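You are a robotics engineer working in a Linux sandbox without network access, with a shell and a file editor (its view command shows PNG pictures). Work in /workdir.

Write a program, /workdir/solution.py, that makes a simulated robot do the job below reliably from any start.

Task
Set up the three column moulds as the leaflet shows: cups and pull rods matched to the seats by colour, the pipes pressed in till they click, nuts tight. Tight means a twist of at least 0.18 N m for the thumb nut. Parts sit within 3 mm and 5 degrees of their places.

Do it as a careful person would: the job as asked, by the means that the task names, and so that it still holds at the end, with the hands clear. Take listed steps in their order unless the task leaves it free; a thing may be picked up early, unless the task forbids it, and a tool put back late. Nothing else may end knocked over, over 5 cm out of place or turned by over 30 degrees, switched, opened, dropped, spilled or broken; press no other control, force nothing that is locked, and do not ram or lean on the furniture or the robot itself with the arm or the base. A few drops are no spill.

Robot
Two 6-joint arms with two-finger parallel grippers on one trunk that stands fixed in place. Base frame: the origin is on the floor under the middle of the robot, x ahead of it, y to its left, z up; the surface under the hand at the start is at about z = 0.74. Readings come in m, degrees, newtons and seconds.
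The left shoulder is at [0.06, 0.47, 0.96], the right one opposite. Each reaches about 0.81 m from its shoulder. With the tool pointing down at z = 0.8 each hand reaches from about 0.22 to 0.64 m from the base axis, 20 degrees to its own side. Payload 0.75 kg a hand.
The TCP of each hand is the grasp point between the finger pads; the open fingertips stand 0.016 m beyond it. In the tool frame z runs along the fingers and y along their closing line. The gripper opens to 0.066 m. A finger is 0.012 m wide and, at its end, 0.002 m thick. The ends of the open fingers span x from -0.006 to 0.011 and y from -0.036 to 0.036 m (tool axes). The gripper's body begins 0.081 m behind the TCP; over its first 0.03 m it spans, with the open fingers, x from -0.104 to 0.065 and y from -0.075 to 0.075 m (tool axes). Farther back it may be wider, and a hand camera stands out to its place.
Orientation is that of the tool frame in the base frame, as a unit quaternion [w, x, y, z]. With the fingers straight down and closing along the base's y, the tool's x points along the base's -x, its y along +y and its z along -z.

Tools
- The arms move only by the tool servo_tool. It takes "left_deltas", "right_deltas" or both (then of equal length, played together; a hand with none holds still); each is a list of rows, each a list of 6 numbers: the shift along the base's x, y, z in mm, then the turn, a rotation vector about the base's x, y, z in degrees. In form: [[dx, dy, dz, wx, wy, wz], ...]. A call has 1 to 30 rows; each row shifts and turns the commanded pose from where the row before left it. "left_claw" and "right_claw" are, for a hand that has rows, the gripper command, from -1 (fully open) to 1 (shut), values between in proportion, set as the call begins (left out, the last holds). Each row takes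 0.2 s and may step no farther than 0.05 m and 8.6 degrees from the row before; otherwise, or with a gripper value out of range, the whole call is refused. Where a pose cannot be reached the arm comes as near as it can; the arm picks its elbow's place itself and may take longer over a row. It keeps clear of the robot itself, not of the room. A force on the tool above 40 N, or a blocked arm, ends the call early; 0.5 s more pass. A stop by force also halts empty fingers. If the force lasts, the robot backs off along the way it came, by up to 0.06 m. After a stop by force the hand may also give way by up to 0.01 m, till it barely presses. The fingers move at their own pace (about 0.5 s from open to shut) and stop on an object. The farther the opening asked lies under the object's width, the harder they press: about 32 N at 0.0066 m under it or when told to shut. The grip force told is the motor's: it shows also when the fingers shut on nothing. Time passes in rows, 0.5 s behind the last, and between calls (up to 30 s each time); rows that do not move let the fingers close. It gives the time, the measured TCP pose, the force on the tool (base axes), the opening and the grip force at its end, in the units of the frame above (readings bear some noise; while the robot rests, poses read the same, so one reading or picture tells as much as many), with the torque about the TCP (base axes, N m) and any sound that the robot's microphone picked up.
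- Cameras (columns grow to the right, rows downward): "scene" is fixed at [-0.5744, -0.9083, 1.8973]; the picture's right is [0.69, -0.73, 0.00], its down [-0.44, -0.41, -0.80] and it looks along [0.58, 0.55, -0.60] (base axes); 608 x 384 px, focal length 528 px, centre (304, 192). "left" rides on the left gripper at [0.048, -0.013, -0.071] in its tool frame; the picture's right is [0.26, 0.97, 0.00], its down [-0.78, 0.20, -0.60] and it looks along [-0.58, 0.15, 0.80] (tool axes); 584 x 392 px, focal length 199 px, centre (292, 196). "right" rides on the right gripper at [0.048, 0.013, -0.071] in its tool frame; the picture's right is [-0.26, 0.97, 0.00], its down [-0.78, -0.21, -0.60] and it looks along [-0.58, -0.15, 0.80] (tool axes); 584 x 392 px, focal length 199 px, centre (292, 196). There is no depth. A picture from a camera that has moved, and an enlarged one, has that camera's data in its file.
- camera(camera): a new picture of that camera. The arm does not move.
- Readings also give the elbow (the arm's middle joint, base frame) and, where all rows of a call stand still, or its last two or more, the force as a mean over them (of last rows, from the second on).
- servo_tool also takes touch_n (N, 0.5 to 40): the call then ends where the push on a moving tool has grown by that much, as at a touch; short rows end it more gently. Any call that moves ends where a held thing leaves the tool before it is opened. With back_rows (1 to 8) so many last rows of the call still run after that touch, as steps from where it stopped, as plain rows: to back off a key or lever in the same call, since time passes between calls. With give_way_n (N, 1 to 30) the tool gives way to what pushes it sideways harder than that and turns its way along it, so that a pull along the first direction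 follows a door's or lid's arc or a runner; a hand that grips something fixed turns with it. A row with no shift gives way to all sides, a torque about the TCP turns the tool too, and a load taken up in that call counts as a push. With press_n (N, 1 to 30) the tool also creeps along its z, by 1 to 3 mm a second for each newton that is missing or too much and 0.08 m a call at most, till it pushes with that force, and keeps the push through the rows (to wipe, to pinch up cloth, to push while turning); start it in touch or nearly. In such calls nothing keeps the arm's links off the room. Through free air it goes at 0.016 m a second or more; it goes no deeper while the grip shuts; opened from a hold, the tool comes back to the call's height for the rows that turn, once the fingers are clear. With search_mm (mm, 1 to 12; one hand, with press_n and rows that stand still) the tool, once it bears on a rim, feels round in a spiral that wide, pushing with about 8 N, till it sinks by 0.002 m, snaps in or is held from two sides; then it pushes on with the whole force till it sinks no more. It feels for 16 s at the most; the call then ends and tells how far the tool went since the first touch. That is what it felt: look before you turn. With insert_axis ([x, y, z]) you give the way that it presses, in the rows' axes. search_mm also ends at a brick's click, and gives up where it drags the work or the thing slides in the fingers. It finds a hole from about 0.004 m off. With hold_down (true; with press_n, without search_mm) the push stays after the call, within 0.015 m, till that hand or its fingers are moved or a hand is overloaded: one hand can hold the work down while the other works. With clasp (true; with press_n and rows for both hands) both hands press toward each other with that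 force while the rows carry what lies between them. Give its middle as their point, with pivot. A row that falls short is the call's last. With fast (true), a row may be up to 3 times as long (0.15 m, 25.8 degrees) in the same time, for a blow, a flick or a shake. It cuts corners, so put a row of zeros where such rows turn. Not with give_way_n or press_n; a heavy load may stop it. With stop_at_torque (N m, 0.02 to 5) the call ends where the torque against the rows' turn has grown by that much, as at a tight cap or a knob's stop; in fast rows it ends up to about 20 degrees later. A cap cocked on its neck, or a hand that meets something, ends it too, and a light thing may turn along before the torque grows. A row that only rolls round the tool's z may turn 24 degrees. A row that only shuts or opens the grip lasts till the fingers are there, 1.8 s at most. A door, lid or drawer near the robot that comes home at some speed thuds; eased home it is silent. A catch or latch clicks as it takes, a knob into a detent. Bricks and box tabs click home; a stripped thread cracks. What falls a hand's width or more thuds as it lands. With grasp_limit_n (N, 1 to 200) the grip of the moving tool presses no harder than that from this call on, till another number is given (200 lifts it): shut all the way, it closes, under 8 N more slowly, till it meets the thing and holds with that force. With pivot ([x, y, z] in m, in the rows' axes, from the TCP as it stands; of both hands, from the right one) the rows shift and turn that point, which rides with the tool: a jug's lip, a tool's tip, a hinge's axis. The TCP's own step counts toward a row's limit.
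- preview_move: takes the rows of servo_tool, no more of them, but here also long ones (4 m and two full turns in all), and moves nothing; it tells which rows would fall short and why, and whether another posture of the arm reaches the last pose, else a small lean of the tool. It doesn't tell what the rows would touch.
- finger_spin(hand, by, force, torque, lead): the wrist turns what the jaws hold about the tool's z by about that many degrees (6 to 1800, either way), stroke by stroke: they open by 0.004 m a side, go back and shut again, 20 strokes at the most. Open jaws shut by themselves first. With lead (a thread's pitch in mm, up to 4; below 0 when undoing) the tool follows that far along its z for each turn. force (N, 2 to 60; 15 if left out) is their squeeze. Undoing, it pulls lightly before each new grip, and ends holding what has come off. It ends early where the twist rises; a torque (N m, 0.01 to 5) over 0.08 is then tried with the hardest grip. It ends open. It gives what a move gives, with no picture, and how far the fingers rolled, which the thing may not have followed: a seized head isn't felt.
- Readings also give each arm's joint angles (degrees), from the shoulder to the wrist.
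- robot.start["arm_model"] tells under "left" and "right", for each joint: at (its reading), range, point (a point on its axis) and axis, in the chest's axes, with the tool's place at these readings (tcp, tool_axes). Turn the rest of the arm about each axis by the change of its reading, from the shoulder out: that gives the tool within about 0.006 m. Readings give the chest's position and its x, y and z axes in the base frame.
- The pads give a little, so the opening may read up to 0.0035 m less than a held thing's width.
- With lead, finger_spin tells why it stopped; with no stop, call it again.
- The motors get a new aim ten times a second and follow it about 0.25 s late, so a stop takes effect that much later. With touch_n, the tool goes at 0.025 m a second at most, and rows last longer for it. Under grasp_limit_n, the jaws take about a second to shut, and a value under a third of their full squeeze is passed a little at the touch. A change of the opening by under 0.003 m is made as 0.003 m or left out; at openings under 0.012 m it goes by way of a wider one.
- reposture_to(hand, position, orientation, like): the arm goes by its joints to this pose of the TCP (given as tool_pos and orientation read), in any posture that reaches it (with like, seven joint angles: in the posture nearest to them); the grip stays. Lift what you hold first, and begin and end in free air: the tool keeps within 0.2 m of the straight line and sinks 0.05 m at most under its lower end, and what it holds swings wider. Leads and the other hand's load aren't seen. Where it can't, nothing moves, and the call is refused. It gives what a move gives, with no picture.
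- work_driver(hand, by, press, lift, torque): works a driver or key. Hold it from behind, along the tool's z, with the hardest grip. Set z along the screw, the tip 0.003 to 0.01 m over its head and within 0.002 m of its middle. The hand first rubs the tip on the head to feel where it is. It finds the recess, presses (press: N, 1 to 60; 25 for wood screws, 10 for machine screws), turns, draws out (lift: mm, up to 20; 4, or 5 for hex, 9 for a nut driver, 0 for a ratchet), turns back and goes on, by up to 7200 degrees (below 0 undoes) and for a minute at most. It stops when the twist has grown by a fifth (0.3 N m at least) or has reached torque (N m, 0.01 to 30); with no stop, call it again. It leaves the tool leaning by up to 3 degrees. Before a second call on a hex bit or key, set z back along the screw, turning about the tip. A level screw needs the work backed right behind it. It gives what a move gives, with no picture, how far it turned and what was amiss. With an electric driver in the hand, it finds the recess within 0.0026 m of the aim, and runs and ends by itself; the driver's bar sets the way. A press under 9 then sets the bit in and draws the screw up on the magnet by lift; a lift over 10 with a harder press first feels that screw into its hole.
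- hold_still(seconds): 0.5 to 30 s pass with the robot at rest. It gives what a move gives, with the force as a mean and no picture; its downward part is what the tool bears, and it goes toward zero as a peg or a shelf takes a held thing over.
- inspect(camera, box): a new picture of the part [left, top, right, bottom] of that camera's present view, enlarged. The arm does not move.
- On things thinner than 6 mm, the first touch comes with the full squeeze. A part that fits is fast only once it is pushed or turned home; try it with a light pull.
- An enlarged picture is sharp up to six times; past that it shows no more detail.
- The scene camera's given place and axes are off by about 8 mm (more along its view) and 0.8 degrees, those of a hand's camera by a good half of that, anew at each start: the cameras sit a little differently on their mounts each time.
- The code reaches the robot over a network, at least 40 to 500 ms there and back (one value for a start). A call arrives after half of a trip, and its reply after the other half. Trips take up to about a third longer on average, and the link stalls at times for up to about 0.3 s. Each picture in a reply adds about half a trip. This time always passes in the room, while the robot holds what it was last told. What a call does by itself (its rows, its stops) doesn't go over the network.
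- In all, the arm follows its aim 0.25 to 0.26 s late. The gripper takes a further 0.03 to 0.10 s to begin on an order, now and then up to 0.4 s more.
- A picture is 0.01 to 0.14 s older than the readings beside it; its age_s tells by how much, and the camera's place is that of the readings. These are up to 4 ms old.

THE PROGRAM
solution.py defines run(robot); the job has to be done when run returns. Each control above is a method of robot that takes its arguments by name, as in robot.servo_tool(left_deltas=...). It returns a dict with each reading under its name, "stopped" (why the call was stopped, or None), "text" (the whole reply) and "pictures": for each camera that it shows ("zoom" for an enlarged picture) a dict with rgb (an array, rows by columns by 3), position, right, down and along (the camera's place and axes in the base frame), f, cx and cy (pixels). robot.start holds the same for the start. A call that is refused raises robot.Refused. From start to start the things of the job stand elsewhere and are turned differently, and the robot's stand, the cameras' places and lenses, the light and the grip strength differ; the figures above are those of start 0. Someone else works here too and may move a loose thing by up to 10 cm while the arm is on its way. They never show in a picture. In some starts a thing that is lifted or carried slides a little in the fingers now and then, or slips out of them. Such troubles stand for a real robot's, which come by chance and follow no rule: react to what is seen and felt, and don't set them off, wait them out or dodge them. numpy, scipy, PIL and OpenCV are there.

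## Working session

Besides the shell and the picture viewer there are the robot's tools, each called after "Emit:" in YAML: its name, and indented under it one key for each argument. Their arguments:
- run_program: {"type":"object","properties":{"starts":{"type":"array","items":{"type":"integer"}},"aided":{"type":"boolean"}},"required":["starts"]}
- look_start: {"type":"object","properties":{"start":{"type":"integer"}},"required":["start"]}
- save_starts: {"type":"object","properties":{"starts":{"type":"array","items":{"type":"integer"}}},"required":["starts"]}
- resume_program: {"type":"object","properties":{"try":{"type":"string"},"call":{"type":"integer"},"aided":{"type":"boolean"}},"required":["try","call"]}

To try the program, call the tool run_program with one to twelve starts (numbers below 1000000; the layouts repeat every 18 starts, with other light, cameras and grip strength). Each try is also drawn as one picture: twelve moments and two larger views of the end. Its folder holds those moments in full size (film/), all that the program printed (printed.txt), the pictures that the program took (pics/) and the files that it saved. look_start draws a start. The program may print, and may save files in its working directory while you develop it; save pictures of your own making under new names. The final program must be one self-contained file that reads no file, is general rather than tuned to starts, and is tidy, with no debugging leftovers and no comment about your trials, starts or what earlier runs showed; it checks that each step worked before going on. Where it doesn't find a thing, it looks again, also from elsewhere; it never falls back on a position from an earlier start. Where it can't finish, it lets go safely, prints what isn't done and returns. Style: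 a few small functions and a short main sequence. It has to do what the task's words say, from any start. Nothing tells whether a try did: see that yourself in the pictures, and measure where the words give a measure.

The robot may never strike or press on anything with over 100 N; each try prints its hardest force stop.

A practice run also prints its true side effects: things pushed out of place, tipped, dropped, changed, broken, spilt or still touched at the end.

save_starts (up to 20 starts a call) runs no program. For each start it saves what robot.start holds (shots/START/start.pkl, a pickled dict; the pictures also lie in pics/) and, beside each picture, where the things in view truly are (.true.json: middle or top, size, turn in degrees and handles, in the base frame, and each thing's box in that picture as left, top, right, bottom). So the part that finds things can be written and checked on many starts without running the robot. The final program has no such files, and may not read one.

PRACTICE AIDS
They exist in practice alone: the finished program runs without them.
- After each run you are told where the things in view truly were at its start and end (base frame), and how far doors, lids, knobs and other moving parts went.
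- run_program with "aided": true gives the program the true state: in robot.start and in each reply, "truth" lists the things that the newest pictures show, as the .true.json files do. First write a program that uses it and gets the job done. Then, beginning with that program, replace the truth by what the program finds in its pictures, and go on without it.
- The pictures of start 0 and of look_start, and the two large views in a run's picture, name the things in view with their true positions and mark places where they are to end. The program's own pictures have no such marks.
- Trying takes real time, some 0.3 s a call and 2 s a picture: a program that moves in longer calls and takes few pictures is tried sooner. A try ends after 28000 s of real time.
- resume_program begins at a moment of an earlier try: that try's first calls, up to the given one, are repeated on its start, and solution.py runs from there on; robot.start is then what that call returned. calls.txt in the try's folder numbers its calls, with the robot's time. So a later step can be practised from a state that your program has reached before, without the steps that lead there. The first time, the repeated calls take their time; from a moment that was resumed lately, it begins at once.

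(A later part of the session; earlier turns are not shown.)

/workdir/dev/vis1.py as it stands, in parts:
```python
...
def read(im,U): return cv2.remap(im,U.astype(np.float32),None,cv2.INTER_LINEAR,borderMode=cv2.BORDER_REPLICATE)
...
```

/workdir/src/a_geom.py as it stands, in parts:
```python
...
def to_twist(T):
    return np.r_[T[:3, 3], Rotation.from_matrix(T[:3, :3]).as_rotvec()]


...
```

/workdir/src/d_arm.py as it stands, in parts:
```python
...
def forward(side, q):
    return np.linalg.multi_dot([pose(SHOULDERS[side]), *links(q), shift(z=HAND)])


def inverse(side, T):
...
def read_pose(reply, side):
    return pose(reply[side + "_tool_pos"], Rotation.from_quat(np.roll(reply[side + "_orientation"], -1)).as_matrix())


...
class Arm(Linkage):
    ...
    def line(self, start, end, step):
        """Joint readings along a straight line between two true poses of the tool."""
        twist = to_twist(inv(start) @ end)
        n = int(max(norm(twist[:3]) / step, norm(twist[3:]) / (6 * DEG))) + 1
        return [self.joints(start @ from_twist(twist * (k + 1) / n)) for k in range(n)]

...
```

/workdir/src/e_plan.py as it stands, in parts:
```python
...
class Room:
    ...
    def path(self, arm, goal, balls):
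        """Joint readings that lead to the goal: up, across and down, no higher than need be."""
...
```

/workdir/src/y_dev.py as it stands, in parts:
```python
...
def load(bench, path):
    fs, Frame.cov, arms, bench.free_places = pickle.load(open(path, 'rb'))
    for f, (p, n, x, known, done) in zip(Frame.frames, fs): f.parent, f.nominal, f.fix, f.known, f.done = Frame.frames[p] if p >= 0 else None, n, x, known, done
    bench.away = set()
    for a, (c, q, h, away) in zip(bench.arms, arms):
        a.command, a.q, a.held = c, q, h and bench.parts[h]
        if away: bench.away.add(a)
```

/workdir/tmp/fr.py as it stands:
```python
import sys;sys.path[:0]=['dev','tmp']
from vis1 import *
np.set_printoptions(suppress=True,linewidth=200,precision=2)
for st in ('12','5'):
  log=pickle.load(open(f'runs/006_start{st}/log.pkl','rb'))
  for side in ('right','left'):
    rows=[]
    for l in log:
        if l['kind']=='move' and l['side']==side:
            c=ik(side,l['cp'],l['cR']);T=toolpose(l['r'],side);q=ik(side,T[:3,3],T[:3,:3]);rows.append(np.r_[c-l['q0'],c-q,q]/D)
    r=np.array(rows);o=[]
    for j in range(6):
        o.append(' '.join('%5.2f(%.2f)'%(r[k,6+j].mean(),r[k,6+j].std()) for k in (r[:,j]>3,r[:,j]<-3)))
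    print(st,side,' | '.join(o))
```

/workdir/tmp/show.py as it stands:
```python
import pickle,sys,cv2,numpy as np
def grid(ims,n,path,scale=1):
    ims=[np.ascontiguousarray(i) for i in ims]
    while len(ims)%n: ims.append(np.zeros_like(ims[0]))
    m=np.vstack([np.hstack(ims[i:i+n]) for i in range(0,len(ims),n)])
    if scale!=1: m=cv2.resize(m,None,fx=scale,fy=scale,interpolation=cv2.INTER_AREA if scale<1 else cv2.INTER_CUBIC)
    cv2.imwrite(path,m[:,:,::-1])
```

```bash
cd /workdir; sed -n '/saved cups/,$p' runs/009_start15/log.txt | cut -c1-260
```

```text
== saved cups at call 77 cpu 8
direct pipe 40
relay 0.04 0.16
   #78 t120  R: 17} [ 270.  -395.  1093.2] F [3.7, 2.0, 3.9] o 0.06 
   #79 t122  L: 8, 'left_claw': -0.76} [402.  232.7 903.2] F [-5.3, 3.7, 0.5] o 0.06 
   look #80 left fin:0.97/68(0.1) bas:0.87/26(4.1) pip:0.82/117(0.6) pip:0.79/82(0.5) col:0.75/116(0.4) col:0.71/93(0.1) pip:0.83/65(0.4) col:0.62/82(0.2)
   #81 t124  L: 2} [404.1 224.1 890.5] F [0.3, 0.5, 2.4] o 0.06 
   look #82 left fin:0.97/68(0.1) bas:0.99/21(0.4) pip:0.81/127(0.4) pip:0.86/77(0.1) col:0.75/124(0.2) col:0.71/86(0.1) pip:0.64/44(0.1) col:0.65/92(0.1)
   #83 t126  L: 2} [401.5 226.6 889.8] F [6.7, -4.3, -2.0] o 0.06 
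   #84 t128  L: 5} [401.2 225.  863.6] F [1.1, 0.5, 2.3] o 0.06 
   #85 t129  L: 2} [400.8 224.8 860.9] F [0.2, -0.5, 2.7] o 0.06 
grasp pipe [-0.1 -1.   0.1  0.1 -0.2  0.6]
   #86 t131  L: 3, 'left_claw': 1.0} [400.9 224.8 860.7] F [-1.0, -0.3, 5.6] o 0.04 
   #87 t132  L: 4} [401.6 226.1 894.2] F [0.6, 0.2, -4.8] o 0.04 
   look #88 left pip:0.62/148(0.9) pip:0.91/33(0.1) col:0.80/110(0.2) pip:0.74/26(0.1) col:0.52/40(0.0)
in hand pipe [ 1.3 -0.4  0.9 -0.5 -0.5  0.7]
   #89 t136  L: 9} [366.9  -1.6 885. ] F [0.1, 0.2, 2.8] o 0.04 
   look #90 left bas:0.72/226(0.6) pip:0.53/148(0.1) col:0.70/70(0.2) cup:0.79/34(0.2)
   #91 t138  L: 3} [370.4   0.5 868. ] F [-0.9, -0.3, 1.6] o 0.04 
   #92 t139  L: 2} [368.9  -1.2 865.1] F [2.6, -4.8, 1.3] o 0.04 
   #93 t140  L: 4} [368.9  -1.  861.2] F [-2.3, 3.1, 5.4] o 0.04 
   #94 t142  L: 3, 'left_claw': -0.58} [368.4  -0.7 858.5] F [-2.2, 2.8, 2.0] o 0.05 
   #95 t144  L: 5} [369.4   0.9 897.9] F [0.6, 0.1, -2.8] o 0.05 
   look #96 left fin:0.93/67(0.1) bas:0.76/374(0.3) pip:0.63/122(1.3) cup:0.57/21(0.0) col:0.70/80(0.1) cup:0.78/57(0.2)
   #97 t148  L: 14} [ 270.9  404.5 1091.5] F [4.2, -2.7, 3.4] o 0.05 
   #98 t152  R: 14, 'right_claw': -0.76} [369.6  -7.1 898.5] F [-7.2, -10.0, -0.9] o 0.06 
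   look #99 right fin:0.84/71(0.1) bas:0.72/325(0.2) pip:0.89/122(0.4) cup:0.67/33(0.2) cup:0.79/61(0.4) col:0.82/23(0.1)
   #100 t154  R: 2} [373.8  -0.2 883.8] F [7.2, 11.6, -0.2] o 0.06 
   look #101 right fin:0.80/71(0.1) bas:0.68/288(0.3) pip:0.84/131(0.2) cup:0.74/35(0.1) cup:0.78/66(0.3) col:0.79/23(0.2)
   #102 t156  R: 2} [372.5  -2.2 886.9] F [7.3, 11.8, -0.1] o 0.06 
   #103 t158  R: 5} [372.7  -2.6 863.9] F [2.8, 1.7, 2.1] o 0.06 
   #104 t159  R: 2} [371.8  -3.  856.3] F [-1.5, -1.7, 0.9] o 0.06 
   #105 t160  R: 2} [372.1  -4.4 856.4] F [-0.9, -0.1, -1.0] o 0.06 
   #106 t161  R: 2} [372.8  -3.3 858.7] F [-3.6, -2.5, -3.1] o 0.06 
grasp pipe [-0.2 -0.2 -0.7  0.   0.3  0.1]
   #107 t163  R: 3, 'right_claw': 1.0} [373.3  -3.2 860.3] F [-1.8, -2.5, -0.4] o 0.04 
   #108 t165  R: 4} [372.9  -3.8 888.6] F [-1.2, -0.2, -5.5] o 0.04 
   look #109 right bas:0.74/267(0.2) pip:0.73/149(1.4) cup:0.72/43(0.1) cup:0.76/66(0.2) col:0.14/15(0.2)
in hand pipe [-0.3  0.1 -1.  -0.2 -0.3 -0.3]
   pipe est [369.2   1.8 834.1] tilt 0.8 true [369.   2. 834.] 61.0 1
   #110 t168  R: 9} [ 509.9 -176.1  933.4] F [9.5, 5.5, -0.3] o 0.04 
   look #111 right bas:0.68/312(0.1) pip:0.65/149(0.1) cup:0.32/45(0.1) cup:0.73/67(0.5) cup:0.72/61(0.2)
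   #112 t170  R: 4} [ 506.6 -176.1  918.2] F [10.4, 6.3, -0.1] o 0.04 
   look #113 right bas:0.67/517(0.2) pip:0.76/227(0.1) cup:0.39/93(0.2) cup:0.60/155(0.5) cup:0.78/76(0.2) bra:0.94/18(0.3)
   #114 t172  R: 3} [ 506.3 -175.7  912.4] F [8.1, 4.0, -0.1] o 0.04 
   #115 t174  R: 2} [ 507.5 -177.7  910.1] F [4.4, 2.5, 0.3] o 0.04 
   #116 t175  R: 2} [ 506.5 -178.1  907.7] F [-9.1, -4.6, -1.0] o 0.04 
   #117 t176  R: 2} [ 507.  -177.6  908.6] F [-7.8, -6.3, -2.3] o 0.04 
   #118 t177  R: 2} [ 507.2 -176.4  911.6] F [-10.4, -6.2, -2.4] o 0.04 
lined up pipe [  0.1   0.3  28.1   0.    0.2 -30.3]
   pipe est [ 505.2 -173.4  854.5] tilt 0.2 true [ 505. -173.  855.] 46.0 0
   #119 t180  R: 12} [ 515.4 -173.1  904.5] F [2.7, 1.3, 19.9] o 0.04 
lowered [ 11.  -10.8  21.3  -1.4  -2.9 -29.7]
   pipe est [ 515.8 -167.7  847.7] tilt 3.3 true [ 511. -168.  848.] 46.0 2
   blue cup est [ 505.5 -173.7  776.2] tilt 0.2 true [ 506. -173.  777.] 76.0 4
   base est [ 501.  -102.1  803. ] tilt 0.0 true [ 501. -102.  803.] -89.0 0
   #120 t183  R: 10, 'press_n': 10, 'insert_axis': [0, 0, -1]} [ 512.6 -174.2  904.5] F [-3.7, -1.8, 11.3] o 0.04 
pressed [  8.3  -7.1  21.2  -0.8  -2.3 -29.7]
   pipe est [ 512.3 -169.1  847.5] tilt 2.5 true [ 510. -169.  848.] 45.0 1
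   blue cup est [ 505.5 -173.7  776.2] tilt 0.2 true [ 506. -173.  776.] 76.0 2
   base est [ 501.  -102.1  803. ] tilt 0.0 true [ 501. -102.  803.] -89.0 0
   #121 t186  R: 10, 'press_n': 20, 'insert_axis': [0, 0, -1]} [ 516.7 -172.6  904.3] F [1.2, 1.2, 20.9] o 0.04 
pressed [ 13.1 -12.5  21.2  -1.5  -3.6 -29.8]
   pipe est [ 517.5 -166.6  847.5] tilt 4.0 true [ 513. -168.  848.] 45.0 3
   blue cup est [ 505.5 -173.7  776.2] tilt 0.2 true [ 507. -173.  777.] 76.0 4
   base est [ 501.  -102.1  803. ] tilt 0.0 true [ 501. -102.  803.] -89.0 0
   #122 t189  R: 10, 'press_n': 30, 'insert_axis': [0, 0, -1]} [ 525.3 -168.3  903.5] F [1.1, 0.6, 31.9] o 0.04 
pressed [ 24.6 -23.8  21.2  -3.   -6.5 -29.6]
   pipe est [ 528.5 -160.1  847.2] tilt 7.2 true [ 518. -164.  849.] 44.0 7
   blue cup est [ 505.5 -173.7  776.2] tilt 0.2 true [ 507. -173.  778.] 75.0 7
   base est [ 501.  -102.1  803. ] tilt 0.0 true [ 501. -102.  803.] -89.0 0
   #123 t190  R: 3, 'right_claw': -0.58} [ 509.1 -177.1  854.9] F [-1.1, 0.0, 1.4] o 0.05 
   #124 t193  R: 10} [ 488.2 -188.   887.6] F [0.0, -1.2, -4.2] o 0.05 
   look #125 right fin:0.69/71(0.1) bas:0.54/384(0.4) pip:0.16/142(1.6) cup:0.17/84(0.2) cup:0.73/56(0.4) bra:0.97/191(0.4)
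seen [ 24.5 -23.9  21.1  -3.   -6.5 -29.7]
   pipe est [ 528.5 -160.3  847.2] tilt 7.2 true [ 492. -184.  837.] 47.0 18
   base est [ 501.  -102.1  803. ] tilt 0.0 true [ 501. -102.  803.] -89.0 0
direct pipe 3.9
   #126 t197  R: 11} [ 267.5 -394.  1091.6] F [3.0, 0.7, 3.6] o 0.05 
   #127 t202  L: 17, 'left_claw': -0.76} [490.2 221.9 893.7] F [-8.8, 0.9, 1.0] o 0.06 
   look #128 left fin:0.73/68(0.0) bas:0.66/183(1.5) pip:0.64/93(1.0) pip:0.87/76(0.6) col:0.61/98(0.4) col:0.75/115(0.1) cup:0.58/34(0.0)
   #129 t203  L: 2} [485.8 222.4 880.6] F [-8.7, 1.3, 1.6] o 0.06 
   look #130 left fin:0.74/68(0.0) bas:0.65/129(0.2) pip:0.57/107(0.3) pip:0.86/70(0.2) col:0.65/99(0.3) col:0.73/118(0.2) cup:0.49/29(0.0)
   #131 t205  L: 2} [486.5 222.3 880.3] F [-6.3, 2.4, 2.0] o 0.06 
   #132 t207  L: 5} [486.3 221.9 855.4] F [0.7, 0.2, 2.2] o 0.06 
   #133 t208  L: 2} [485.5 222.3 851.2] F [-7.3, 2.3, 1.1] o 0.06 
grasp pipe [ 0.6 -0.6  0.7  0.3 -0.3 -0.2]
   #134 t210  L: 3, 'left_claw': 1.0} [485.6 222.2 851.3] F [-7.6, 2.5, 0.9] o 0.04 
   #135 t211  L: 4} [486.  223.  882.1] F [0.2, 0.1, -4.6] o 0.04 
   look #136 left bas:0.82/65(0.4) pip:0.55/143(0.8) pip:0.84/69(0.1) col:0.65/99(0.2) col:0.74/118(0.2) cup:0.46/15(0.0)
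in hand pipe [ 0.9 -1.6  1.4 -0.7  0.   0.2]
   pipe est [491.4 222.5 835.4] tilt 0.4 true [491. 222. 835.] 84.0 0
   #137 t215  L: 19} [ 517.2   52.8 1024.1] F [-3.2, 2.5, 0.3] o 0.04 {'left hand out of reach, approached as far as the arm can': 'row 11 (row 11: the arm is stretched; short by 0.013 m and 2.0 degrees)'}
   look #138 left bas:0.85/44(1.2) pip:0.52/143(0.3)
   #139 t222  L: 30} [499.2 -72.8 928.8] F [1.6, -1.6, 1.1] o 0.04 {'left hand out of reach, approached as far as the arm can': 'row 28 (row 28: the arm is stretched; short by 0.006 m and 0.0 degrees)'}
   #140 t224  L: 3} [496.3 -80.6 923.1] F [-1.8, 3.1, 1.0] o 0.04 {'left hand out of reach, approached as far as the arm can': 'row 3 (row 3: the arm is stretched; short by 0.007 m and 1.0 degrees)'}
   look #141 left bas:0.52/209(1.3) pip:0.69/153(0.2) cup:0.71/23(0.2) cup:0.15/63(0.4)
   #142 t227  L: 10} [ 492.8 -105.2  902.2] F [12.6, -12.4, -1.2] o 0.04 
   #143 t228  L: 2} [ 490.4 -107.5  902.5] F [12.0, -14.0, -2.2] o 0.04 
   #144 t229  L: 2} [ 490.8 -107.3  903. ] F [5.0, -6.6, -2.4] o 0.04 
   #145 t230  L: 2} [ 492.8 -106.6  904. ] F [4.3, -7.6, -2.7] o 0.04 
   #146 t232  L: 2} [ 494.2 -106.9  906. ] F [11.5, -13.3, -1.8] o 0.04 
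   #147 t233  L: 2} [ 491.6 -107.   904.7] F [10.8, -13.5, -2.7] o 0.04 
lined up pipe [  0.6   0.4  25.8   0.    0.2 -60.3]
   pipe est [ 502.6 -102.9  851.4] tilt 1.2 true [ 502. -103.  851.] 136.0 1
   #148 t236  L: 11} [ 492.4 -105.9  886.9] F [-0.4, -0.8, 2.5] o 0.04 
lowered [ -0.7   0.8   8.1   0.9   0.5 -59.8]
   pipe est [ 504.1 -102.   833.7] tilt 1.6 true [ 503. -102.  833.] 136.0 2
   yellow cup est [ 504.5 -102.4  775.4] tilt 1.0 true [ 504. -103.  777.] -163.0 2
   base est [ 501.  -102.1  803. ] tilt 0.0 true [ 501. -102.  803.] -89.0 0
   #149 t239  L: 10, 'press_n': 10, 'insert_axis': [0, 0, -1]} [ 494.  -109.7  882.4] F [-1.2, 1.1, 10.1] o 0.04 
pressed [ -2.8   8.7   3.8   2.6   2.  -59.2]
   pipe est [ 507.3 -107.   829.4] tilt 3.7 true [ 505. -104.  829.] 136.0 2
   yellow cup est [ 504.5 -102.4  775.4] tilt 1.0 true [ 505. -102.  776.] -163.0 1
   base est [ 501.  -102.1  803. ] tilt 0.0 true [ 501. -102.  803.] -89.0 0
   #150 t242  L: 10, 'press_n': 20, 'insert_axis': [0, 0, -1]} [ 497.  -115.6  881.9] F [-3.3, 3.7, 17.2] o 0.04 
pressed [ -6.7  19.8   3.8   4.4   4.1 -58.8]
   pipe est [ 512.5 -114.4  829.3] tilt 6.3 true [ 507. -107.  829.] 135.0 5
   yellow cup est [ 504.5 -102.4  775.4] tilt 1.0 true [ 505. -103.  776.] -163.0 2
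   base est [ 501.  -102.1  803. ] tilt 0.0 true [ 501. -102.  803.] -89.0 0
   #151 t244  L: 10, 'press_n': 30, 'insert_axis': [0, 0, -1]} [ 501.  -124.   880.8] F [-7.5, 8.8, 27.2] o 0.04 
pressed [-12.7  34.9   3.7   6.4   7.3 -58.4]
   pipe est [ 519.8 -124.6  828.8] tilt 10.0 true [ 510. -111.  831.] 135.0 10
   yellow cup est [ 504.5 -102.4  775.4] tilt 1.0 true [ 505. -103.  778.] -163.0 7
   base est [ 501.  -102.1  803. ] tilt 0.0 true [ 501. -102.  803.] -89.0 0
   #152 t246  L: 3, 'left_claw': -0.58} [ 491.3 -105.1  801.1] F [-3.8, 4.2, 2.3] o 0.05 
   #153 t250  L: 14} [483.4 -81.7 839.1] F [7.2, -8.7, -3.4] o 0.05 
   look #154 left fin:0.97/67(0.1) bas:0.70/287(0.4) pip:0.11/66(5.2) cup:0.81/117(0.4) cup:0.45/92(0.2) pip:0.10/54(4.0)
seen [-12.4  35.3   3.6   6.4   7.3 -58.4]
   pipe est [ 519.6 -125.   828.7] tilt 10.0 true [ 504. -101.  829.] 127.0 0
   base est [ 501.  -102.1  803. ] tilt 0.0 true [ 501. -102.  803.] -89.0 0
direct pipe 1.87
   #155 t254  L: 12, 'left_claw': -0.76} [579.5 212.9 905.5] F [9.7, -3.8, -2.5] o 0.06 
   look #156 left fin:0.99/68(0.1) bas:0.82/160(1.5) pip:0.70/88(0.3) col:0.69/72(0.2) cup:0.68/35(0.2) cup:0.39/15(0.0)
   #157 t256  L: 3} [576.  207.4 886.6] F [-7.4, 3.3, 0.8] o 0.06 
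   look #158 left fin:0.99/68(0.1) bas:0.83/108(0.1) pip:0.62/109(0.2) col:0.59/96(0.2)
   #159 t258  L: 2} [577.2 208.9 884.3] F [-8.8, 3.9, -0.2] o 0.06 
   #160 t259  L: 2} [576.5 207.7 885.1] F [-8.3, 3.2, 0.7] o 0.06 
   #161 t261  L: 5} [577.8 206.  858.5] F [1.7, -0.7, 2.5] o 0.06 
   #162 t262  L: 2} [576.9 207.3 854.5] F [-0.4, 0.4, 2.0] o 0.06 
grasp pipe [ 0.1 -0.   1.   0.3 -0.3 -0.2]
   #163 t264  L: 3, 'left_claw': 1.0} [577.3 207.8 854. ] F [3.5, -1.7, 5.8] o 0.04 
   #164 t265  L: 4} [576.4 209.5 881.3] F [0.9, 0.3, -5.6] o 0.04 
   look #165 left bas:0.76/54(0.3) pip:0.66/147(0.4) col:0.67/45(0.2) col:0.60/78(0.1)
in hand pipe [ 0.8  0.2  1.2 -0.  -0.2 -0. ]
   pipe est [581.2 214.  831.6] tilt 1.6 true [581. 213. 831.] 84.0 1
   #166 t269  L: 15} [ 504.8  -19.6 1018.8] F [-3.0, 3.7, -0.7] o 0.04 {'left hand out of reach, approached as far as the arm can': 'row 12 (row 12: the arm is stretched; short by 0.025 m and 0.0 degrees)'}
   look #167 left bas:0.44/104(0.8) pip:0.81/132(0.1) pip:0.36/45(6.6) pip:0.18/23(4.3) cup:0.29/35(0.1)
   #168 t275  L: 19} [500.3 -28.6 905. ] F [0.4, -0.1, 2.8] o 0.04 
   look #169 left bas:0.73/209(0.4) pip:0.71/181(0.2) cup:0.81/31(0.2) pip:0.00/20(0.0) cup:0.54/66(0.1)
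   #170 t277  L: 3} [496.1 -32.8 901.9] F [10.6, -12.1, -1.3] o 0.04 
   #171 t278  L: 2} [494.8 -34.8 904.1] F [8.6, -10.0, -2.1] o 0.04 
   #172 t279  L: 2} [494.5 -34.2 906.4] F [6.0, -7.4, -3.7] o 0.04 
   #173 t280  L: 2} [494.1 -34.6 906.7] F [7.0, -8.1, -3.1] o 0.04 
   #174 t282  L: 2} [494.9 -34.9 907.4] F [-0.1, 0.2, -1.7] o 0.04 
   #175 t283  L: 2} [495.9 -33.5 906.2] F [2.5, -1.3, -1.0] o 0.04 
lined up pipe [  -1.4    1.    26.1   -0.     0.4 -149.9]
   pipe est [502.9 -29.6 852.1] tilt 1.0 true [503. -30. 852.] 91.0 1
   #176 t286  L: 11} [494.5 -34.6 883.6] F [1.3, -0.7, 3.7] o 0.04 
lowered [   0.9    0.6    3.7    0.8    0.3 -150. ]
   pipe est [501.9 -30.7 829.6] tilt 0.7 true [502. -31. 829.] 91.0 1
   pink cup est [502.4 -29.8 775.8] tilt 0.7 true [503. -30. 776.] -117.0 0
   base est [ 501.  -102.1  803. ] tilt 0.0 true [ 501. -102.  803.] -89.0 0
   #177 t288  L: 10, 'press_n': 10, 'insert_axis': [0, 0, -1]} [496.7 -38.9 883.2] F [-3.9, 3.9, 10.4] o 0.04 
pressed [   4.9    7.9    3.5    2.5    2.  -149.6]
   pipe est [505.4 -36.1 829.4] tilt 2.3 true [504. -33. 829.] 91.0 3
   pink cup est [502.4 -29.8 775.8] tilt 0.7 true [503. -30. 776.] -117.0 1
   base est [ 501.  -102.1  803. ] tilt 0.0 true [ 501. -102.  803.] -89.0 0
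   #178 t291  L: 10, 'press_n': 20, 'insert_axis': [0, 0, -1]} [500.1 -46.1 883. ] F [-2.2, 0.8, 18.9] o 0.04 
pressed [  11.    19.5    3.7    4.7    4.8 -149.2]
   pipe est [510.9 -44.8 829.5] tilt 4.9 true [506. -37. 830.] 90.0 7
   pink cup est [502.4 -29.8 775.8] tilt 0.7 true [503. -31. 777.] -118.0 4
   base est [ 501.  -102.1  803. ] tilt 0.0 true [ 501. -102.  803.] -89.0 0
   #179 t294  L: 10, 'press_n': 30, 'insert_axis': [0, 0, -1]} [505.  -56.2 881.5] F [-1.5, 0.5, 33.6] o 0.04 
pressed [  18.6   36.4    3.3    7.5    9.2 -148.6]
   pipe est [519.3 -56.8 828.5] tilt 8.8 true [510. -42. 831.] 89.0 13
   pink cup est [502.4 -29.8 775.8] tilt 0.7 true [504. -31. 779.] -118.0 10
   base est [ 501.  -102.1  803. ] tilt 0.0 true [ 501. -102.  803.] -89.0 0
   #180 t296  L: 3, 'left_claw': -0.58} [494.1 -41.9 822.6] F [-0.8, -1.3, 5.2] o 0.05 
   #181 t299  L: 12} [481.2 -14.1 842.5] F [0.9, -0.4, -4.5] o 0.05 
   look #182 left fin:0.86/67(0.0) bas:0.06/249(0.2) pip:0.10/117(5.0) cup:0.07/92(0.2)
seen [  18.6   36.4    3.3    7.5    9.2 -148.6]
   pipe est [519.3 -56.8 828.5] tilt 8.8 true [509. -82. 829.] 135.0 0
   base est [ 501.  -102.1  803. ] tilt 0.0 true [505. -83. 803.] -81.0 0
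== saved pipes at call 182 cpu 15
```

```bash
cd /workdir; sed -n '/saved cups/,$p' runs/009_start13/log.txt | cut -c1-300 | grep -v "look #" | tail -60
```

```text
== saved cups at call 78 cpu 9
direct pipe 3.47
   #79 t136  {'right_deltas': 18} [ 273.5 -393.  1091.9] F [3.0, 2.9, 3.6] o 0.06 
   #80 t139  {'left_deltas': 8, 'left_claw': -0.76} [330.3 257.4 897.2] F [-4.5, 5.1, 0.7] o 0.06 
   #82 t142  {'left_deltas': 3} [330.3 251.1 881.1] F [-4.9, 6.0, 0.3] o 0.06 
   #84 t144  {'left_deltas': 2} [331.7 253.3 881.1] F [-4.1, 5.6, 0.8] o 0.06 
   #85 t145  {'left_deltas': 2} [330.7 253.6 879.8] F [-4.4, 6.3, 1.0] o 0.06 
   #86 t146  {'left_deltas': 2} [330.5 253.8 880.6] F [-5.2, 5.2, 1.1] o 0.06 
   #87 t148  {'left_deltas': 5} [330.5 252.  853.1] F [0.9, -0.3, 1.6] o 0.06 
grasp pipe [ 0.2 -0.4 -1.4  0.4 -0.  -0.1]
   #88 t150  {'left_deltas': 3, 'left_claw': 1.0} [330.6 252.  852.7] F [2.4, -2.4, 4.2] o 0.04 
   #89 t152  {'left_deltas': 4} [331.9 253.1 886.5] F [0.0, -0.6, -3.8] o 0.04 
in hand pipe [ 0.5  0.4 -1.   0.3  0.2 -0.1]
   pipe est [333.6 263.6 837.2] tilt 0.7 true [333. 264. 838.] 92.0 1
   #91 t158  {'left_deltas': 23} [ 448.1 -114.   905.2] F [9.5, -16.6, -1.8] o 0.04 
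   #93 t161  {'left_deltas': 3} [ 452.4 -114.3  926.9] F [9.2, -16.1, -1.2] o 0.04 
   #95 t164  {'left_deltas': 6} [ 452.2 -111.9  909.9] F [3.9, -5.2, 0.7] o 0.04 
   #96 t165  {'left_deltas': 2} [ 451.4 -115.3  912.4] F [-6.6, 13.1, 0.5] o 0.04 
   #97 t166  {'left_deltas': 2} [ 450.8 -114.8  904.7] F [2.4, -4.8, 1.5] o 0.04 
   #98 t168  {'left_deltas': 2} [ 451.6 -114.5  911.2] F [-7.4, 13.1, -0.3] o 0.04 
   #99 t169  {'left_deltas': 2} [ 452.  -115.3  908.8] F [0.5, -2.0, 2.4] o 0.04 
   #100 t171  {'left_deltas': 2} [ 451.2 -113.9  905.2] F [1.2, -4.4, 0.8] o 0.04 
lined up pipe [ -0.8   0.7  23.2   0.1   0.1 -45.1]
   pipe est [ 460.8 -117.4  849.3] tilt 0.9 true [ 461. -117.  851.] -43.0 1
   #101 t174  {'left_deltas': 10} [ 451.8 -114.1  883.6] F [-1.9, 1.0, 2.1] o 0.04 
lowered [  0.1  -0.4   1.8  -0.1  -0.2 -44.9]
   pipe est [ 461.6 -117.8  827.8] tilt 0.7 true [ 462. -118.  829.] -42.0 0
   blue cup est [ 461.7 -116.8  775.9] tilt 0.8 true [ 462. -117.  776.] 2.0 0
   base est [456.8 -45.9 803. ] tilt 0.0 true [456. -45. 803.] -88.0 0
   #102 t176  {'left_deltas': 10, 'press_n': 10, 'insert_axis': [0, 0, -1]} [ 455.6 -116.1  882.9] F [-3.7, 7.7, 10.0] o 0.04 
pressed [  6.6  -4.6   1.5  -0.5  -1.9 -45.3]
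   pipe est [ 466.7 -120.8  827.5] tilt 1.8 true [ 465. -119.  829.] -42.0 2
   blue cup est [ 461.7 -116.8  775.9] tilt 0.8 true [ 463. -118.  776.] 2.0 0
   base est [456.8 -45.9 803. ] tilt 0.0 true [456. -45. 803.] -88.0 0
   #103 t179  {'left_deltas': 10, 'press_n': 20, 'insert_axis': [0, 0, -1]} [ 462.2 -118.6  882.2] F [-3.4, 6.7, 18.1] o 0.04 
pressed [ 16.3 -10.5   1.4  -1.3  -4.1 -45.3]
   pipe est [ 474.8 -124.8  827.2] tilt 3.9 true [ 468. -120.  830.] -42.0 6
   blue cup est [ 461.7 -116.8  775.9] tilt 0.8 true [ 463. -118.  776.] 2.0 2
   base est [456.8 -45.9 803. ] tilt 0.0 true [456. -45. 803.] -88.0 0
   #104 t182  {'left_deltas': 10, 'press_n': 30, 'insert_axis': [0, 0, -1]} [ 469.2 -123.2  876.7] F [-1.8, 6.8, 23.1] o 0.04 
pressed [ 26.4 -20.   -3.   -2.7  -6.7 -45.5]
   pipe est [ 483.3 -131.6  822.4] tilt 6.6 true [ 472. -123.  831.] -41.0 10
   blue cup est [ 461.7 -116.8  775.9] tilt 0.8 true [ 463. -118.  778.] 4.0 6
   base est [456.8 -45.9 803. ] tilt 0.0 true [456. -45. 803.] -88.0 0
   #105 t184  {'left_deltas': 3, 'left_claw': -0.58} [ 457.1 -110.4  809.1] F [0.6, -1.7, 1.8] o 0.05 
   #106 t188  {'left_deltas': 13} [445.1 -92.8 841. ] F [6.1, -12.7, -5.7] o 0.05 
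seen [ 26.4 -20.   -3.   -2.7  -6.7 -45.5]
   pipe est [ 483.3 -131.6  822.4] tilt 6.6 true [ 451. -104.  871.] -54.0 8
   base est [456.8 -45.9 803. ] tilt 0.0 true [448. -34. 803.] -89.0 0
direct pipe 1.26
   #108 t195  {'left_deltas': 26, 'left_claw': -0.76} [432.1 247.  935.3] F [11.9, -7.5, -1.1] o 0.06 {'left hand out of reach, approached as far as the arm can': 'row 25 (row 25: joint 5 at its end (1 is at the shoulder); short by 0.013 m and 8.0 degrees)'}
   #110 t198  {'left_deltas': 6} [428.3 260.6 901.3] F [8.5, -5.6, 1.5] o 0.06 
   #112 t200  {'left_deltas': 2} [430.6 261.9 901.2] F [4.8, -3.0, 12.7] o 0.06 
   #113 t202  {'left_deltas': 2} [428.6 258.4 900. ] F [2.8, -2.6, 25.7] o 0.06 
   #114 t203  {'left_deltas': 2} [429.3 258.5 900.6] F [1.2, -0.8, 3.8] o 0.06 {'stopped': 'stopped in row 2 (left hand): the force on the tool passed its limit at 44 N (the readings are from after the stop); the commanded pose is now the measured one', 'stops so far': '1, the hardest at 44 N', 'sto
```

View /workdir/start0/pics/000_scene.png

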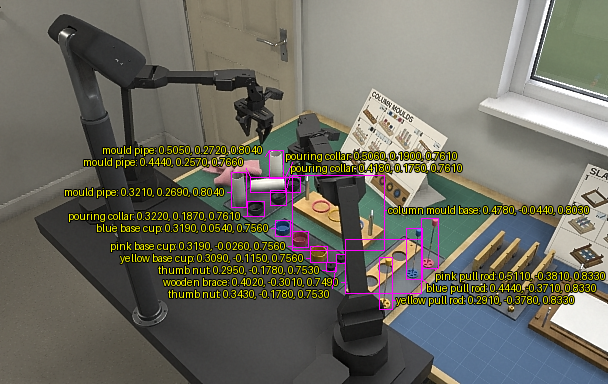

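```bash
cd /workdir; ls runs/009_start15 runs/009_start15/* | head -40; grep -il click runs/009_start1*/*.txt; cat > tmp/k.py <<'E'
import pickle,sys
def calls(p):
    f=open(p,'rb'); L=[]
    while True:
        try: L.append(pickle.load(f))
        except EOFError: return L
if __name__=='__main__':
    keys={}
    for s in ('009_start15','009_start13'):
        for c in calls(f'runs/{s}/calls.pkl'):
            for k,v in c['r'].items():
                keys.setdefault(k,[]).append((s,c['n'],v))
    for k,v in keys.items():
        if k!='truth': print(k,len(v),str(v[-1])[:300])
E
python3 tmp/k.py; tail -30 runs/009_start15/calls.txt
```

```text
runs/009_start15/calls.pkl
runs/009_start15/calls.txt
runs/009_start15/film.png
runs/009_start15/log.txt
runs/009_start15/printed.txt
runs/009_start15/solution.py
runs/009_start15/state_cups.pkl
runs/009_start15/state_pipes.pkl
runs/009_start15/v0000.jpg
runs/009_start15/v0003.jpg
runs/009_start15/v0005.jpg
runs/009_start15/v0012.jpg
runs/009_start15/v0014.jpg
runs/009_start15/v0016.jpg
runs/009_start15/v0026.jpg
runs/009_start15/v0028.jpg
runs/009_start15/v0030.jpg
runs/009_start15/v0038.jpg
runs/009_start15/v0040.jpg
runs/009_start15/v0042.jpg
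runs/009_start15/v0052.jpg
runs/009_start15/v0054.jpg
runs/009_start15/v0056.jpg
runs/009_start15/v0063.jpg
runs/009_start15/v0065.jpg
runs/009_start15/v0067.jpg
runs/009_start15/v0077.jpg
runs/009_start15/v0080.jpg
runs/009_start15/v0082.jpg
runs/009_start15/v0088.jpg
runs/009_start15/v0090.jpg
runs/009_start15/v0096.jpg
runs/009_start15/v0099.jpg
runs/009_start15/v0101.jpg
runs/009_start15/v0109.jpg
runs/009_start15/v0111.jpg
runs/009_start15/v0113.jpg
runs/009_start15/v0125.jpg
runs/009_start15/v0128.jpg
runs/009_start15/v0130.jpg
stopped 296 ('009_start13', 114, 'stopped in row 2 (left hand): the force on the tool passed its limit at 44 N (the readings are from after the stop); the commanded pose is now the measured one')
t 229 ('009_start13', 114, 202.9)
left_tool_pos 229 ('009_start13', 114, [0.4293, 0.2585, 0.9006])
left_orientation 229 ('009_start13', 114, [-0.189, 0.266, 0.945, 0.021])
left_force 229 ('009_start13', 114, [1.2, -0.8, 3.8])
left_torque 229 ('009_start13', 114, [0.1, -0.04, 0.01])
left_opening 229 ('009_start13', 114, 0.0576)
left_gripper_force 229 ('009_start13', 114, 0.0)
left_joint angles 229 ('009_start13', 114, [28.7, 33.2, 0.0, 74.7, 2.4, 93.9, -3.0])
left_elbow 229 ('009_start13', 114, [0.2479, 0.367, 1.1779])
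right_tool_pos 229 ('009_start13', 114, [0.2723, -0.395, 1.0907])
right_orientation 229 ('009_start13', 114, [0.048, -0.022, 0.999, -0.005])
right_force 229 ('009_start13', 114, [1.0, 0.0, -0.1])
right_torque 229 ('009_start13', 114, [-0.01, 0.03, 0.03])
right_opening 229 ('009_start13', 114, 0.0592)
right_gripper_force 229 ('009_start13', 114, 0.0)
right_joint angles 229 ('009_start13', 114, [21.7, -28.3, 0.0, 111.2, -2.5, 92.2, 19.0])
right_elbow 229 ('009_start13', 114, [-0.024, -0.5031, 1.2521])
left joints allow a turn about the tool's z of 105 ('009_start13', 114, [170.0, -170.0])
chest position 229 ('009_start13', 114, [-0.0001, 0.0001, 0.96])
chest axes 229 ('009_start13', 114, [[1.0, 0.0, 0.0001], [0.0, 1.0, 0.0], [-0.0001, 0.0, 1.0]])
right joints allow a turn about the tool's z of 124 ('009_start13', 79, [150.0, -190.0])
taken 57 ('009_start13', 111, '')
left_mean force 34 ('009_start13', 105, [-0.31, 1.06, 5.7])
right_mean force 34 ('009_start13', 105, [1.06, 1.04, 0.29])
right hand out of reach, approached as far as the arm can 2 ('009_start15', 53, 'row 9 (row 9: joint 2 at its end (1 is at the shoulder); short by 0.006 m and 3.0 degrees)')
2.00 times; it has an f, cx and cy of its own 10 ('009_start13', 94, '')
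left hand out of reach, approached as far as the arm can 6 ('009_start13', 108, 'row 25 (row 25: joint 5 at its end (1 is at the shoulder); short by 0.013 m and 8.0 degrees)')
stops so far 1 ('009_start13', 114, '1, the hardest at 44 N')
stopped in row 2 (left hand) 1 ('009_start13', 114, 'the force on the tool passed its limit at 44 N (the readings are from after the stop); the commanded pose is now the measured one')
153 249.6 s servo_tool
154 249.9 s camera
155 253.8 s servo_tool
156 254.1 s camera
157 255.8 s servo_tool
158 256.2 s camera
159 257.7 s servo_tool
160 258.9 s servo_tool
161 260.8 s servo_tool
162 262.0 s servo_tool
163 263.6 s servo_tool
164 265.2 s servo_tool
165 265.5 s camera
166 269.1 s servo_tool
167 269.4 s camera
168 274.6 s servo_tool
169 274.9 s inspect
170 276.6 s servo_tool
171 277.9 s servo_tool
172 279.1 s servo_tool
173 280.3 s servo_tool
174 281.5 s servo_tool
175 282.7 s servo_tool
176 285.7 s servo_tool
177 288.5 s servo_tool
178 291.4 s servo_tool
179 294.2 s servo_tool
180 295.8 s servo_tool
181 299.0 s servo_tool
182 299.3 s camera
```

```bash
cd /workdir; cat tmp/leaf.py; ls pics dev; python3 -c "
import json
for t in json.load(open('shots/0/pics/000_scene.true.json'))['things']: print(t)"
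```

```text
import sys,json,pickle;sys.path[:0]=['tmp']
from show import grid
for f in 'a_geom b_shape c_vision d_arm'.split(): exec(open(f'src/{f}.py').read())
ims=[]
for s in range(18):
    S=pickle.load(open(f'shots/{s}/start.pkl','rb'));P=S['pictures']['scene'];C=inv(camera_pose(P))
    xs,ys=np.meshgrid(np.linspace(-.6,.6,400),np.linspace(1.05,.15,300));W=np.dstack([ys,-xs,0*xs+.74]);Q=apply(C,W)
    im=sample(P['rgb'],Q[...,:2]/Q[...,2:]*P['f']+[P['cx'],P['cy']])
    for x in (.3,.5,.7,.8): cv2.line(im,(0,int((1.05-x)/.003)),(400,int((1.05-x)/.003)),(255,0,0))
    cv2.putText(im,str(s),(5,20),0,.7,(255,255,0),2);ims.append(im)
grid(ims,5,'tmp/a.png')
dev:
__pycache__
kin0.py
vis0.py
vis1.py

pics:
{'name': 'column mould base', 'centre': [0.478, -0.044, 0.803], 'size': [0.31, 0.11, 0.127], 'yaw': -90.0, 'tilt': 0, 'foot_top_z': [0.74, 0.867], 'box': [292, 175, 384, 250]}
{'name': 'pink base cup', 'centre': [0.319, -0.026, 0.756], 'size': [0.051, 0.051, 0.024], 'yaw': 90.0, 'tilt': 0, 'foot_top_z': [0.744, 0.768], 'box': [292, 231, 308, 247]}
{'name': 'pink pull rod', 'centre': [0.511, -0.381, 0.833], 'size': [0.036, 0.036, 0.178], 'yaw': 89.0, 'tilt': 0, 'foot_top_z': [0.744, 0.922], 'box': [421, 218, 438, 268]}
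{'name': 'pouring collar', 'centre': [0.322, 0.187, 0.761], 'size': [0.056, 0.056, 0.034], 'yaw': 91.0, 'tilt': 0, 'foot_top_z': [0.744, 0.778], 'box': [247, 201, 264, 216]}
{'name': 'yellow base cup', 'centre': [0.309, -0.115, 0.756], 'size': [0.051, 0.051, 0.024], 'yaw': 19.0, 'tilt': 0, 'foot_top_z': [0.744, 0.768], 'box': [310, 246, 327, 262]}
{'name': 'yellow pull rod', 'centre': [0.291, -0.378, 0.833], 'size': [0.036, 0.036, 0.178], 'yaw': 89.0, 'tilt': 0, 'foot_top_z': [0.744, 0.922], 'box': [379, 257, 392, 309]}
{'name': 'pouring collar', 'centre': [0.418, 0.175, 0.761], 'size': [0.056, 0.056, 0.034], 'yaw': -98.0, 'tilt': 0, 'foot_top_z': [0.744, 0.778], 'box': [270, 190, 286, 205]}
{'name': 'blue base cup', 'centre': [0.319, 0.054, 0.756], 'size': [0.051, 0.051, 0.024], 'yaw': 90.0, 'tilt': 0, 'foot_top_z': [0.744, 0.768], 'box': [275, 220, 290, 236]}
{'name': 'blue pull rod', 'centre': [0.444, -0.371, 0.833], 'size': [0.036, 0.036, 0.178], 'yaw': 26.0, 'tilt': 0, 'foot_top_z': [0.744, 0.922], 'box': [406, 228, 422, 279]}
{'name': 'pouring collar', 'centre': [0.506, 0.19, 0.761], 'size': [0.056, 0.056, 0.034], 'yaw': 91.0, 'tilt': 0, 'foot_top_z': [0.744, 0.778], 'box': [285, 177, 300, 192]}
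{'name': 'wooden brace', 'centre': [0.402, -0.301, 0.749], 'size': [0.3, 0.058, 0.01], 'yaw': 179.0, 'tilt': 0, 'foot_top_z': [0.744, 0.754], 'box': [345, 239, 421, 293]}
{'name': 'mould pipe', 'centre': [0.321, 0.269, 0.804], 'size': [0.044, 0.044, 0.12], 'yaw': 91.0, 'tilt': 0, 'foot_top_z': [0.744, 0.864], 'box': [231, 172, 246, 207]}
{'name': 'mould pipe', 'centre': [0.444, 0.257, 0.766], 'size': [0.044, 0.044, 0.12], 'yaw': 147.0, 'tilt': 90, 'foot_top_z': [0.744, 0.788], 'box': [250, 177, 285, 192]}
{'name': 'mould pipe', 'centre': [0.505, 0.272, 0.804], 'size': [0.044, 0.044, 0.12], 'yaw': 91.0, 'tilt': 0, 'foot_top_z': [0.744, 0.864], 'box': [269, 150, 283, 178]}
{'name': 'thumb nut', 'centre': [0.295, -0.178, 0.753], 'size': [0.029, 0.029, 0.018], 'yaw': 90.0, 'tilt': 0, 'foot_top_z': [0.744, 0.762], 'box': [326, 262, 336, 271]}
{'name': 'thumb nut', 'centre': [0.343, -0.178, 0.753], 'size': [0.029, 0.029, 0.018], 'yaw': 90.0, 'tilt': 0, 'foot_top_z': [0.744, 0.762], 'box': [336, 254, 345, 263]}
```

```bash
cd /workdir; cat > tmp/kid.py <<'E'
import sys;sys.path[:0]=['tmp']
from k import calls
import matplotlib; matplotlib.use('Agg'); import matplotlib.pyplot as plt
for f in 'a_geom b_shape c_vision d_arm'.split(): exec(open(f'src/{f}.py').read())
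def jac(side,q):
    T=forward(side,q); J=np.zeros((6,6))
    for i in range(6):
        d=q.copy(); d[i]+=1e-6; U=forward(side,d)
        J[:3,i]=(U-T)[:3,3]/1e-6; J[3:,i]=to_twist(U@T.T)[3:]/1e-6
    return J
D=[];Tq=[]
for s,lim in (('009_start15',119),('009_start13',101)):
    for c in calls(f'runs/{s}/calls.pkl'):
        if c['name']!='servo_tool' or c['n']>lim: continue
        side=c['side']; r=c['r']; q=inverse(side,read_pose(r,side))
        tau=jac(side,q).T@np.r_[r[side+'_force'],r[side+'_torque']]
        D.append((c['cmd']-q)/DEG); Tq.append(tau)
D=np.array(D);Tq=np.array(Tq)
fig,ax=plt.subplots(2,3,figsize=(13,8))
for i,a in enumerate(ax.ravel()):
    a.plot(D[:,i],Tq[:,i],'.'); a.set_title(f'q{i}'); a.grid()
    print(i,np.polyfit(D[:,i]*DEG,Tq[:,i],1))
plt.savefig('tmp/a.png',dpi=75)
E
python3 tmp/kid.py
```

```text
Traceback (most recent call last):
  File "/workdir/tmp/kid.py", line 3, in <module>
    import matplotlib; matplotlib.use('Agg'); import matplotlib.pyplot as plt
    ^^^^^^^^^^^^^^^^^
ModuleNotFoundError: No module named 'matplotlib'
```

```bash
cd /workdir; sed -i '/matplotlib/d;/^fig,ax/,$d' tmp/kid.py; cat >> tmp/kid.py <<'E'
def plots(xs,ys,path,names=None):
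    ims=[]
    for i,(x,y) in enumerate(zip(xs,ys)):
        im=np.full((330,420,3),255,np.uint8); x=np.array(x);y=np.array(y)
        X_=lambda v:int(30+(v-x.min())/(np.ptp(x)+1e-12)*380); Y_=lambda v:int(305-(v-y.min())/(np.ptp(y)+1e-12)*280)
        cv2.line(im,(X_(0),0),(X_(0),330),(200,200,200));cv2.line(im,(0,Y_(0)),(420,Y_(0)),(200,200,200))
        for a,b in zip(x,y): cv2.circle(im,(X_(a),Y_(b)),2,(200,0,0),-1)
        cv2.putText(im,'%s x %.2f..%.2f y %.2f..%.2f'%(names[i] if names else i,x.min(),x.max(),y.min(),y.max()),(5,15),0,.45,(0,0,0)); ims.append(im)
    while len(ims)%3: ims.append(ims[0]*0)
    cv2.imwrite(path,np.vstack([np.hstack(ims[i:i+3]) for i in range(0,len(ims),3)]))
plots(D.T,Tq.T,'tmp/a.png')
for i in range(6):
    p=np.polyfit(D[:,i]*DEG,Tq[:,i],1); print(i,p.round(2),np.std(Tq[:,i]-np.polyval(p,D[:,i]*DEG)).round(3))
E
python3 tmp/kid.py
```

```text
0 [-2.3  -0.02] 0.404
1 [-6.33 -0.24] 1.712
2 [-4.29 -0.14] 2.273
3 [-0.02 -0.01] 0.13
4 [ 2.61 -0.06] 1.655
5 [-0.28 -0.01] 0.06
```

View /workdir/tmp/a.png

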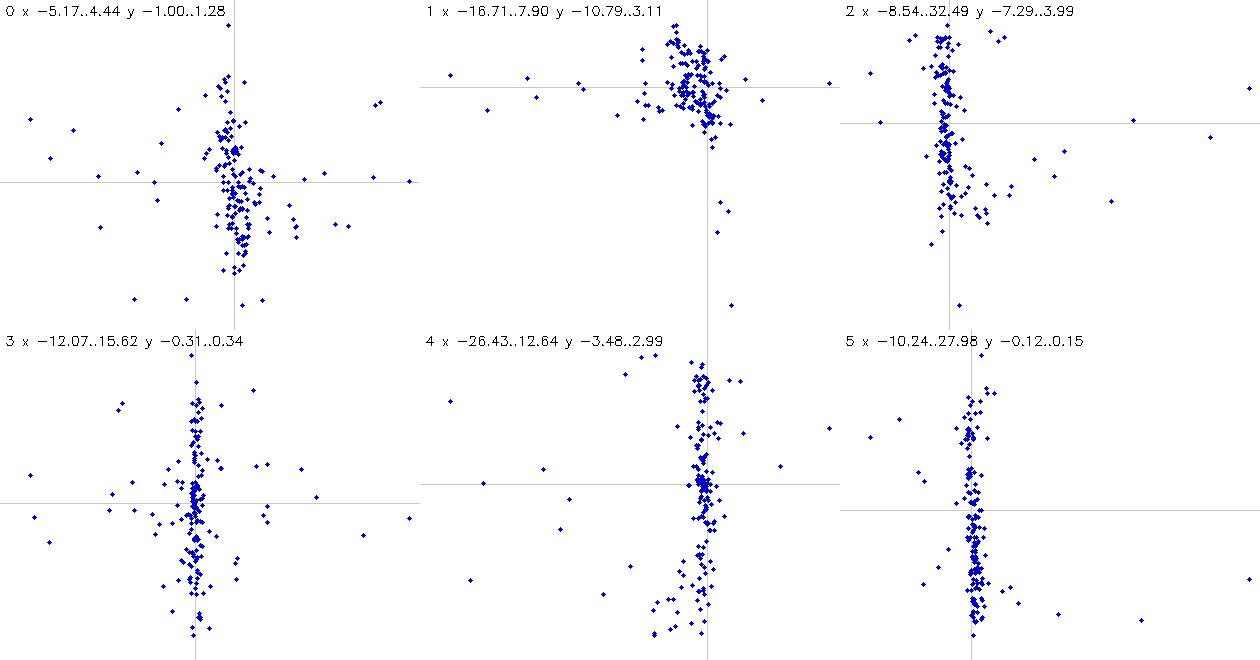

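```bash
cd /workdir; sed -n '1,/^    return J/p' tmp/kid.py > tmp/kid2.py; cat >> tmp/kid2.py <<'E'
np.set_printoptions(suppress=True,precision=2,linewidth=200)
for s,ns in (('009_start15',(122,151,179)),('009_start13',(104,))):
    C={c['n']:c for c in calls(f'runs/{s}/calls.pkl')}
    for n in ns:
        side=C[n]['side']; qa=inverse(side,read_pose(C[n+1]['r'],side))
        print(s,n,side,'q',qa/DEG)
        for m in (n-3,n-2,n-1,n):
            r=C[m]['r']; q=inverse(side,read_pose(r,side)); F=np.r_[r.get(side+'_mean force',r[side+'_force']),r[side+'_torque']]
            J=jac(side,q); tau=J.T@F; tf=J[:3].T@F[:3]
            print('  F',F,'tau',tau,'tauF',tf, 'dq',(qa-q)/DEG, 'K',-tf/(qa-q) if m==n else '')
E
python3 tmp/kid2.py; grep -n "def \|stiff" -i tmp/fr.py | head
```

```text
009_start15 122 right q [32.25 46.91 66.25  2.78 56.22 -0.19]
  F [ 2.7   1.3  19.9  -0.28  0.13 -0.05] tau [ -0.28 -10.79  -7.29  -0.02  -1.31   0.07] tauF [ -0.21 -10.98  -7.47   0.07  -1.49   0.  ] dq [-0.17  3.64  3.26  0.64 -4.24 -0.45] K 
  F [-1.52 -0.63 12.53  0.02 -0.21 -0.04] tau [ 0.15 -6.82 -3.82  0.09 -0.34  0.  ] tauF [ 0.16 -6.68 -3.7   0.13 -0.22  0.  ] dq [-0.14  3.73  3.22  0.37 -5.08 -0.26] K 
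  F [ 1.2   0.54 19.45 -0.28  0.1  -0.06] tau [ -0.19 -10.49  -6.73   0.    -1.02   0.07] tauF [ -0.11 -10.67  -6.89   0.1   -1.19   0.  ] dq [-0.07  3.76  2.9   0.42 -3.36 -0.37] K 
  F [ 1.3   0.69 27.1  -0.26  0.02 -0.03] tau [ -0.11 -15.    -9.66   0.05  -1.77   0.02] tauF [ -0.07 -15.11  -9.77   0.17  -1.88   0.  ] dq [ 0.03  3.8   2.06  0.3   0.69 -0.1 ] K [136.   227.7  271.63 -32.88 155.56   0.  ]
009_start15 151 left q [-51.74  73.    40.14 -16.04  18.49  22.76]
  F [-0.4  -0.8   2.5   0.18  0.14  0.01] tau [-0.54 -1.65 -1.02 -0.11 -0.24 -0.03] tauF [-0.58 -1.83 -1.18 -0.12 -0.39  0.  ] dq [-0.06  7.67  1.87 -4.97 -9.24  5.53] K 
  F [-1.23  0.21  7.15  0.14  0.24  0.  ] tau [-0.59 -4.9  -2.81 -0.25 -0.76 -0.07] tauF [-0.62 -5.1  -2.99 -0.19 -0.93  0.  ] dq [ 0.02  7.16  0.82 -3.29 -5.56  4.33] K 
  F [-3.08  2.29 15.27  0.07  0.34  0.08] tau [ -0.67 -10.65  -5.93  -0.46  -1.71  -0.17] tauF [ -0.8  -10.87  -6.13  -0.31  -1.88   0.  ] dq [ 0.14  6.29  0.97 -1.5  -2.24  2.75] K 
  F [-7.65  7.07 24.31  0.11  0.3  -0.05] tau [ -1.43 -16.96  -8.91  -0.52  -2.5   -0.09] tauF [ -1.43 -17.17  -9.09  -0.43  -2.68   0.  ] dq [ 0.39  4.78  1.65  1.17  2.21 -0.15] K [210.   205.91 316.24  20.93  69.58   0.  ]
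009_start15 179 left q [-48.27  63.41  49.37  -9.61  30.2   20.5 ]
  F [ 1.3  -0.7   3.7   0.27  0.13  0.05] tau [ 0.42 -2.35 -1.63  0.05 -0.47 -0.04] tauF [ 0.35 -2.57 -1.83 -0.01 -0.66  0.  ] dq [-0.48  5.34  2.67 -1.88 -9.65  2.93] K 
  F [-0.93  0.69  8.25  0.14  0.27  0.04] tau [-0.09 -5.22 -2.91 -0.23 -0.61 -0.1 ] tauF [-0.17 -5.44 -3.11 -0.16 -0.8   0.  ] dq [-0.42  5.14  2.24 -1.23 -7.27  2.74] K 
  F [-1.24  0.54 15.84  0.09  0.33  0.09] tau [ -0.27 -10.41  -6.1   -0.45  -1.6   -0.16] tauF [ -0.4  -10.65  -6.3   -0.33  -1.79   0.  ] dq [-0.26  4.61  2.04 -0.26 -3.9   1.98] K 
  F [-2.6   1.25 24.47 -0.13  0.02  0.06] tau [ -0.75 -16.7   -9.82  -0.57  -2.94  -0.07] tauF [ -0.81 -16.65  -9.77  -0.5   -2.89   0.  ] dq [0.05 3.65 1.78 0.82 1.17 0.89] K [907.46 261.66 314.18  35.2  141.3   -0.  ]
009_start13 104 left q [-62.38  73.69  36.4   44.8   36.05 118.34]
  F [-1.9   1.    2.1   0.03  0.1   0.03] tau [-0.67 -1.27 -0.48 -0.04  0.03 -0.03] tauF [-0.72 -1.33 -0.53  0.01 -0.02  0.  ] dq [ 0.49  6.69  1.41  6.71 -5.9  -8.92] K 
  F [-1.59  2.14  7.87  0.31  0.06  0.02] tau [-0.05 -5.1  -2.58  0.61 -0.11  0.1 ] tauF [-0.09 -5.32 -2.79  0.55 -0.31  0.  ] dq [ 0.37  6.46  0.82  4.28 -3.95 -7.04] K 
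  F [-1.8   3.   15.41  0.36 -0.1  -0.01] tau [  0.13 -10.44  -5.68   1.34  -0.6    0.18] tauF [  0.15 -10.64  -5.87   1.18  -0.79   0.  ] dq [ 0.06  5.8   0.83  1.32 -1.79 -4.37] K 
  F [-4.08  8.82 24.28  0.17 -0.09 -0.04] tau [  1.14 -16.5   -8.5    1.93  -0.43   0.12] tauF [  1.19 -16.57  -8.57   1.82  -0.49   0.  ] dq [-0.25  4.38  1.09 -2.93  1.2  -0.01] K [269.41 216.85 451.25  35.51  23.15   0.  ]
```

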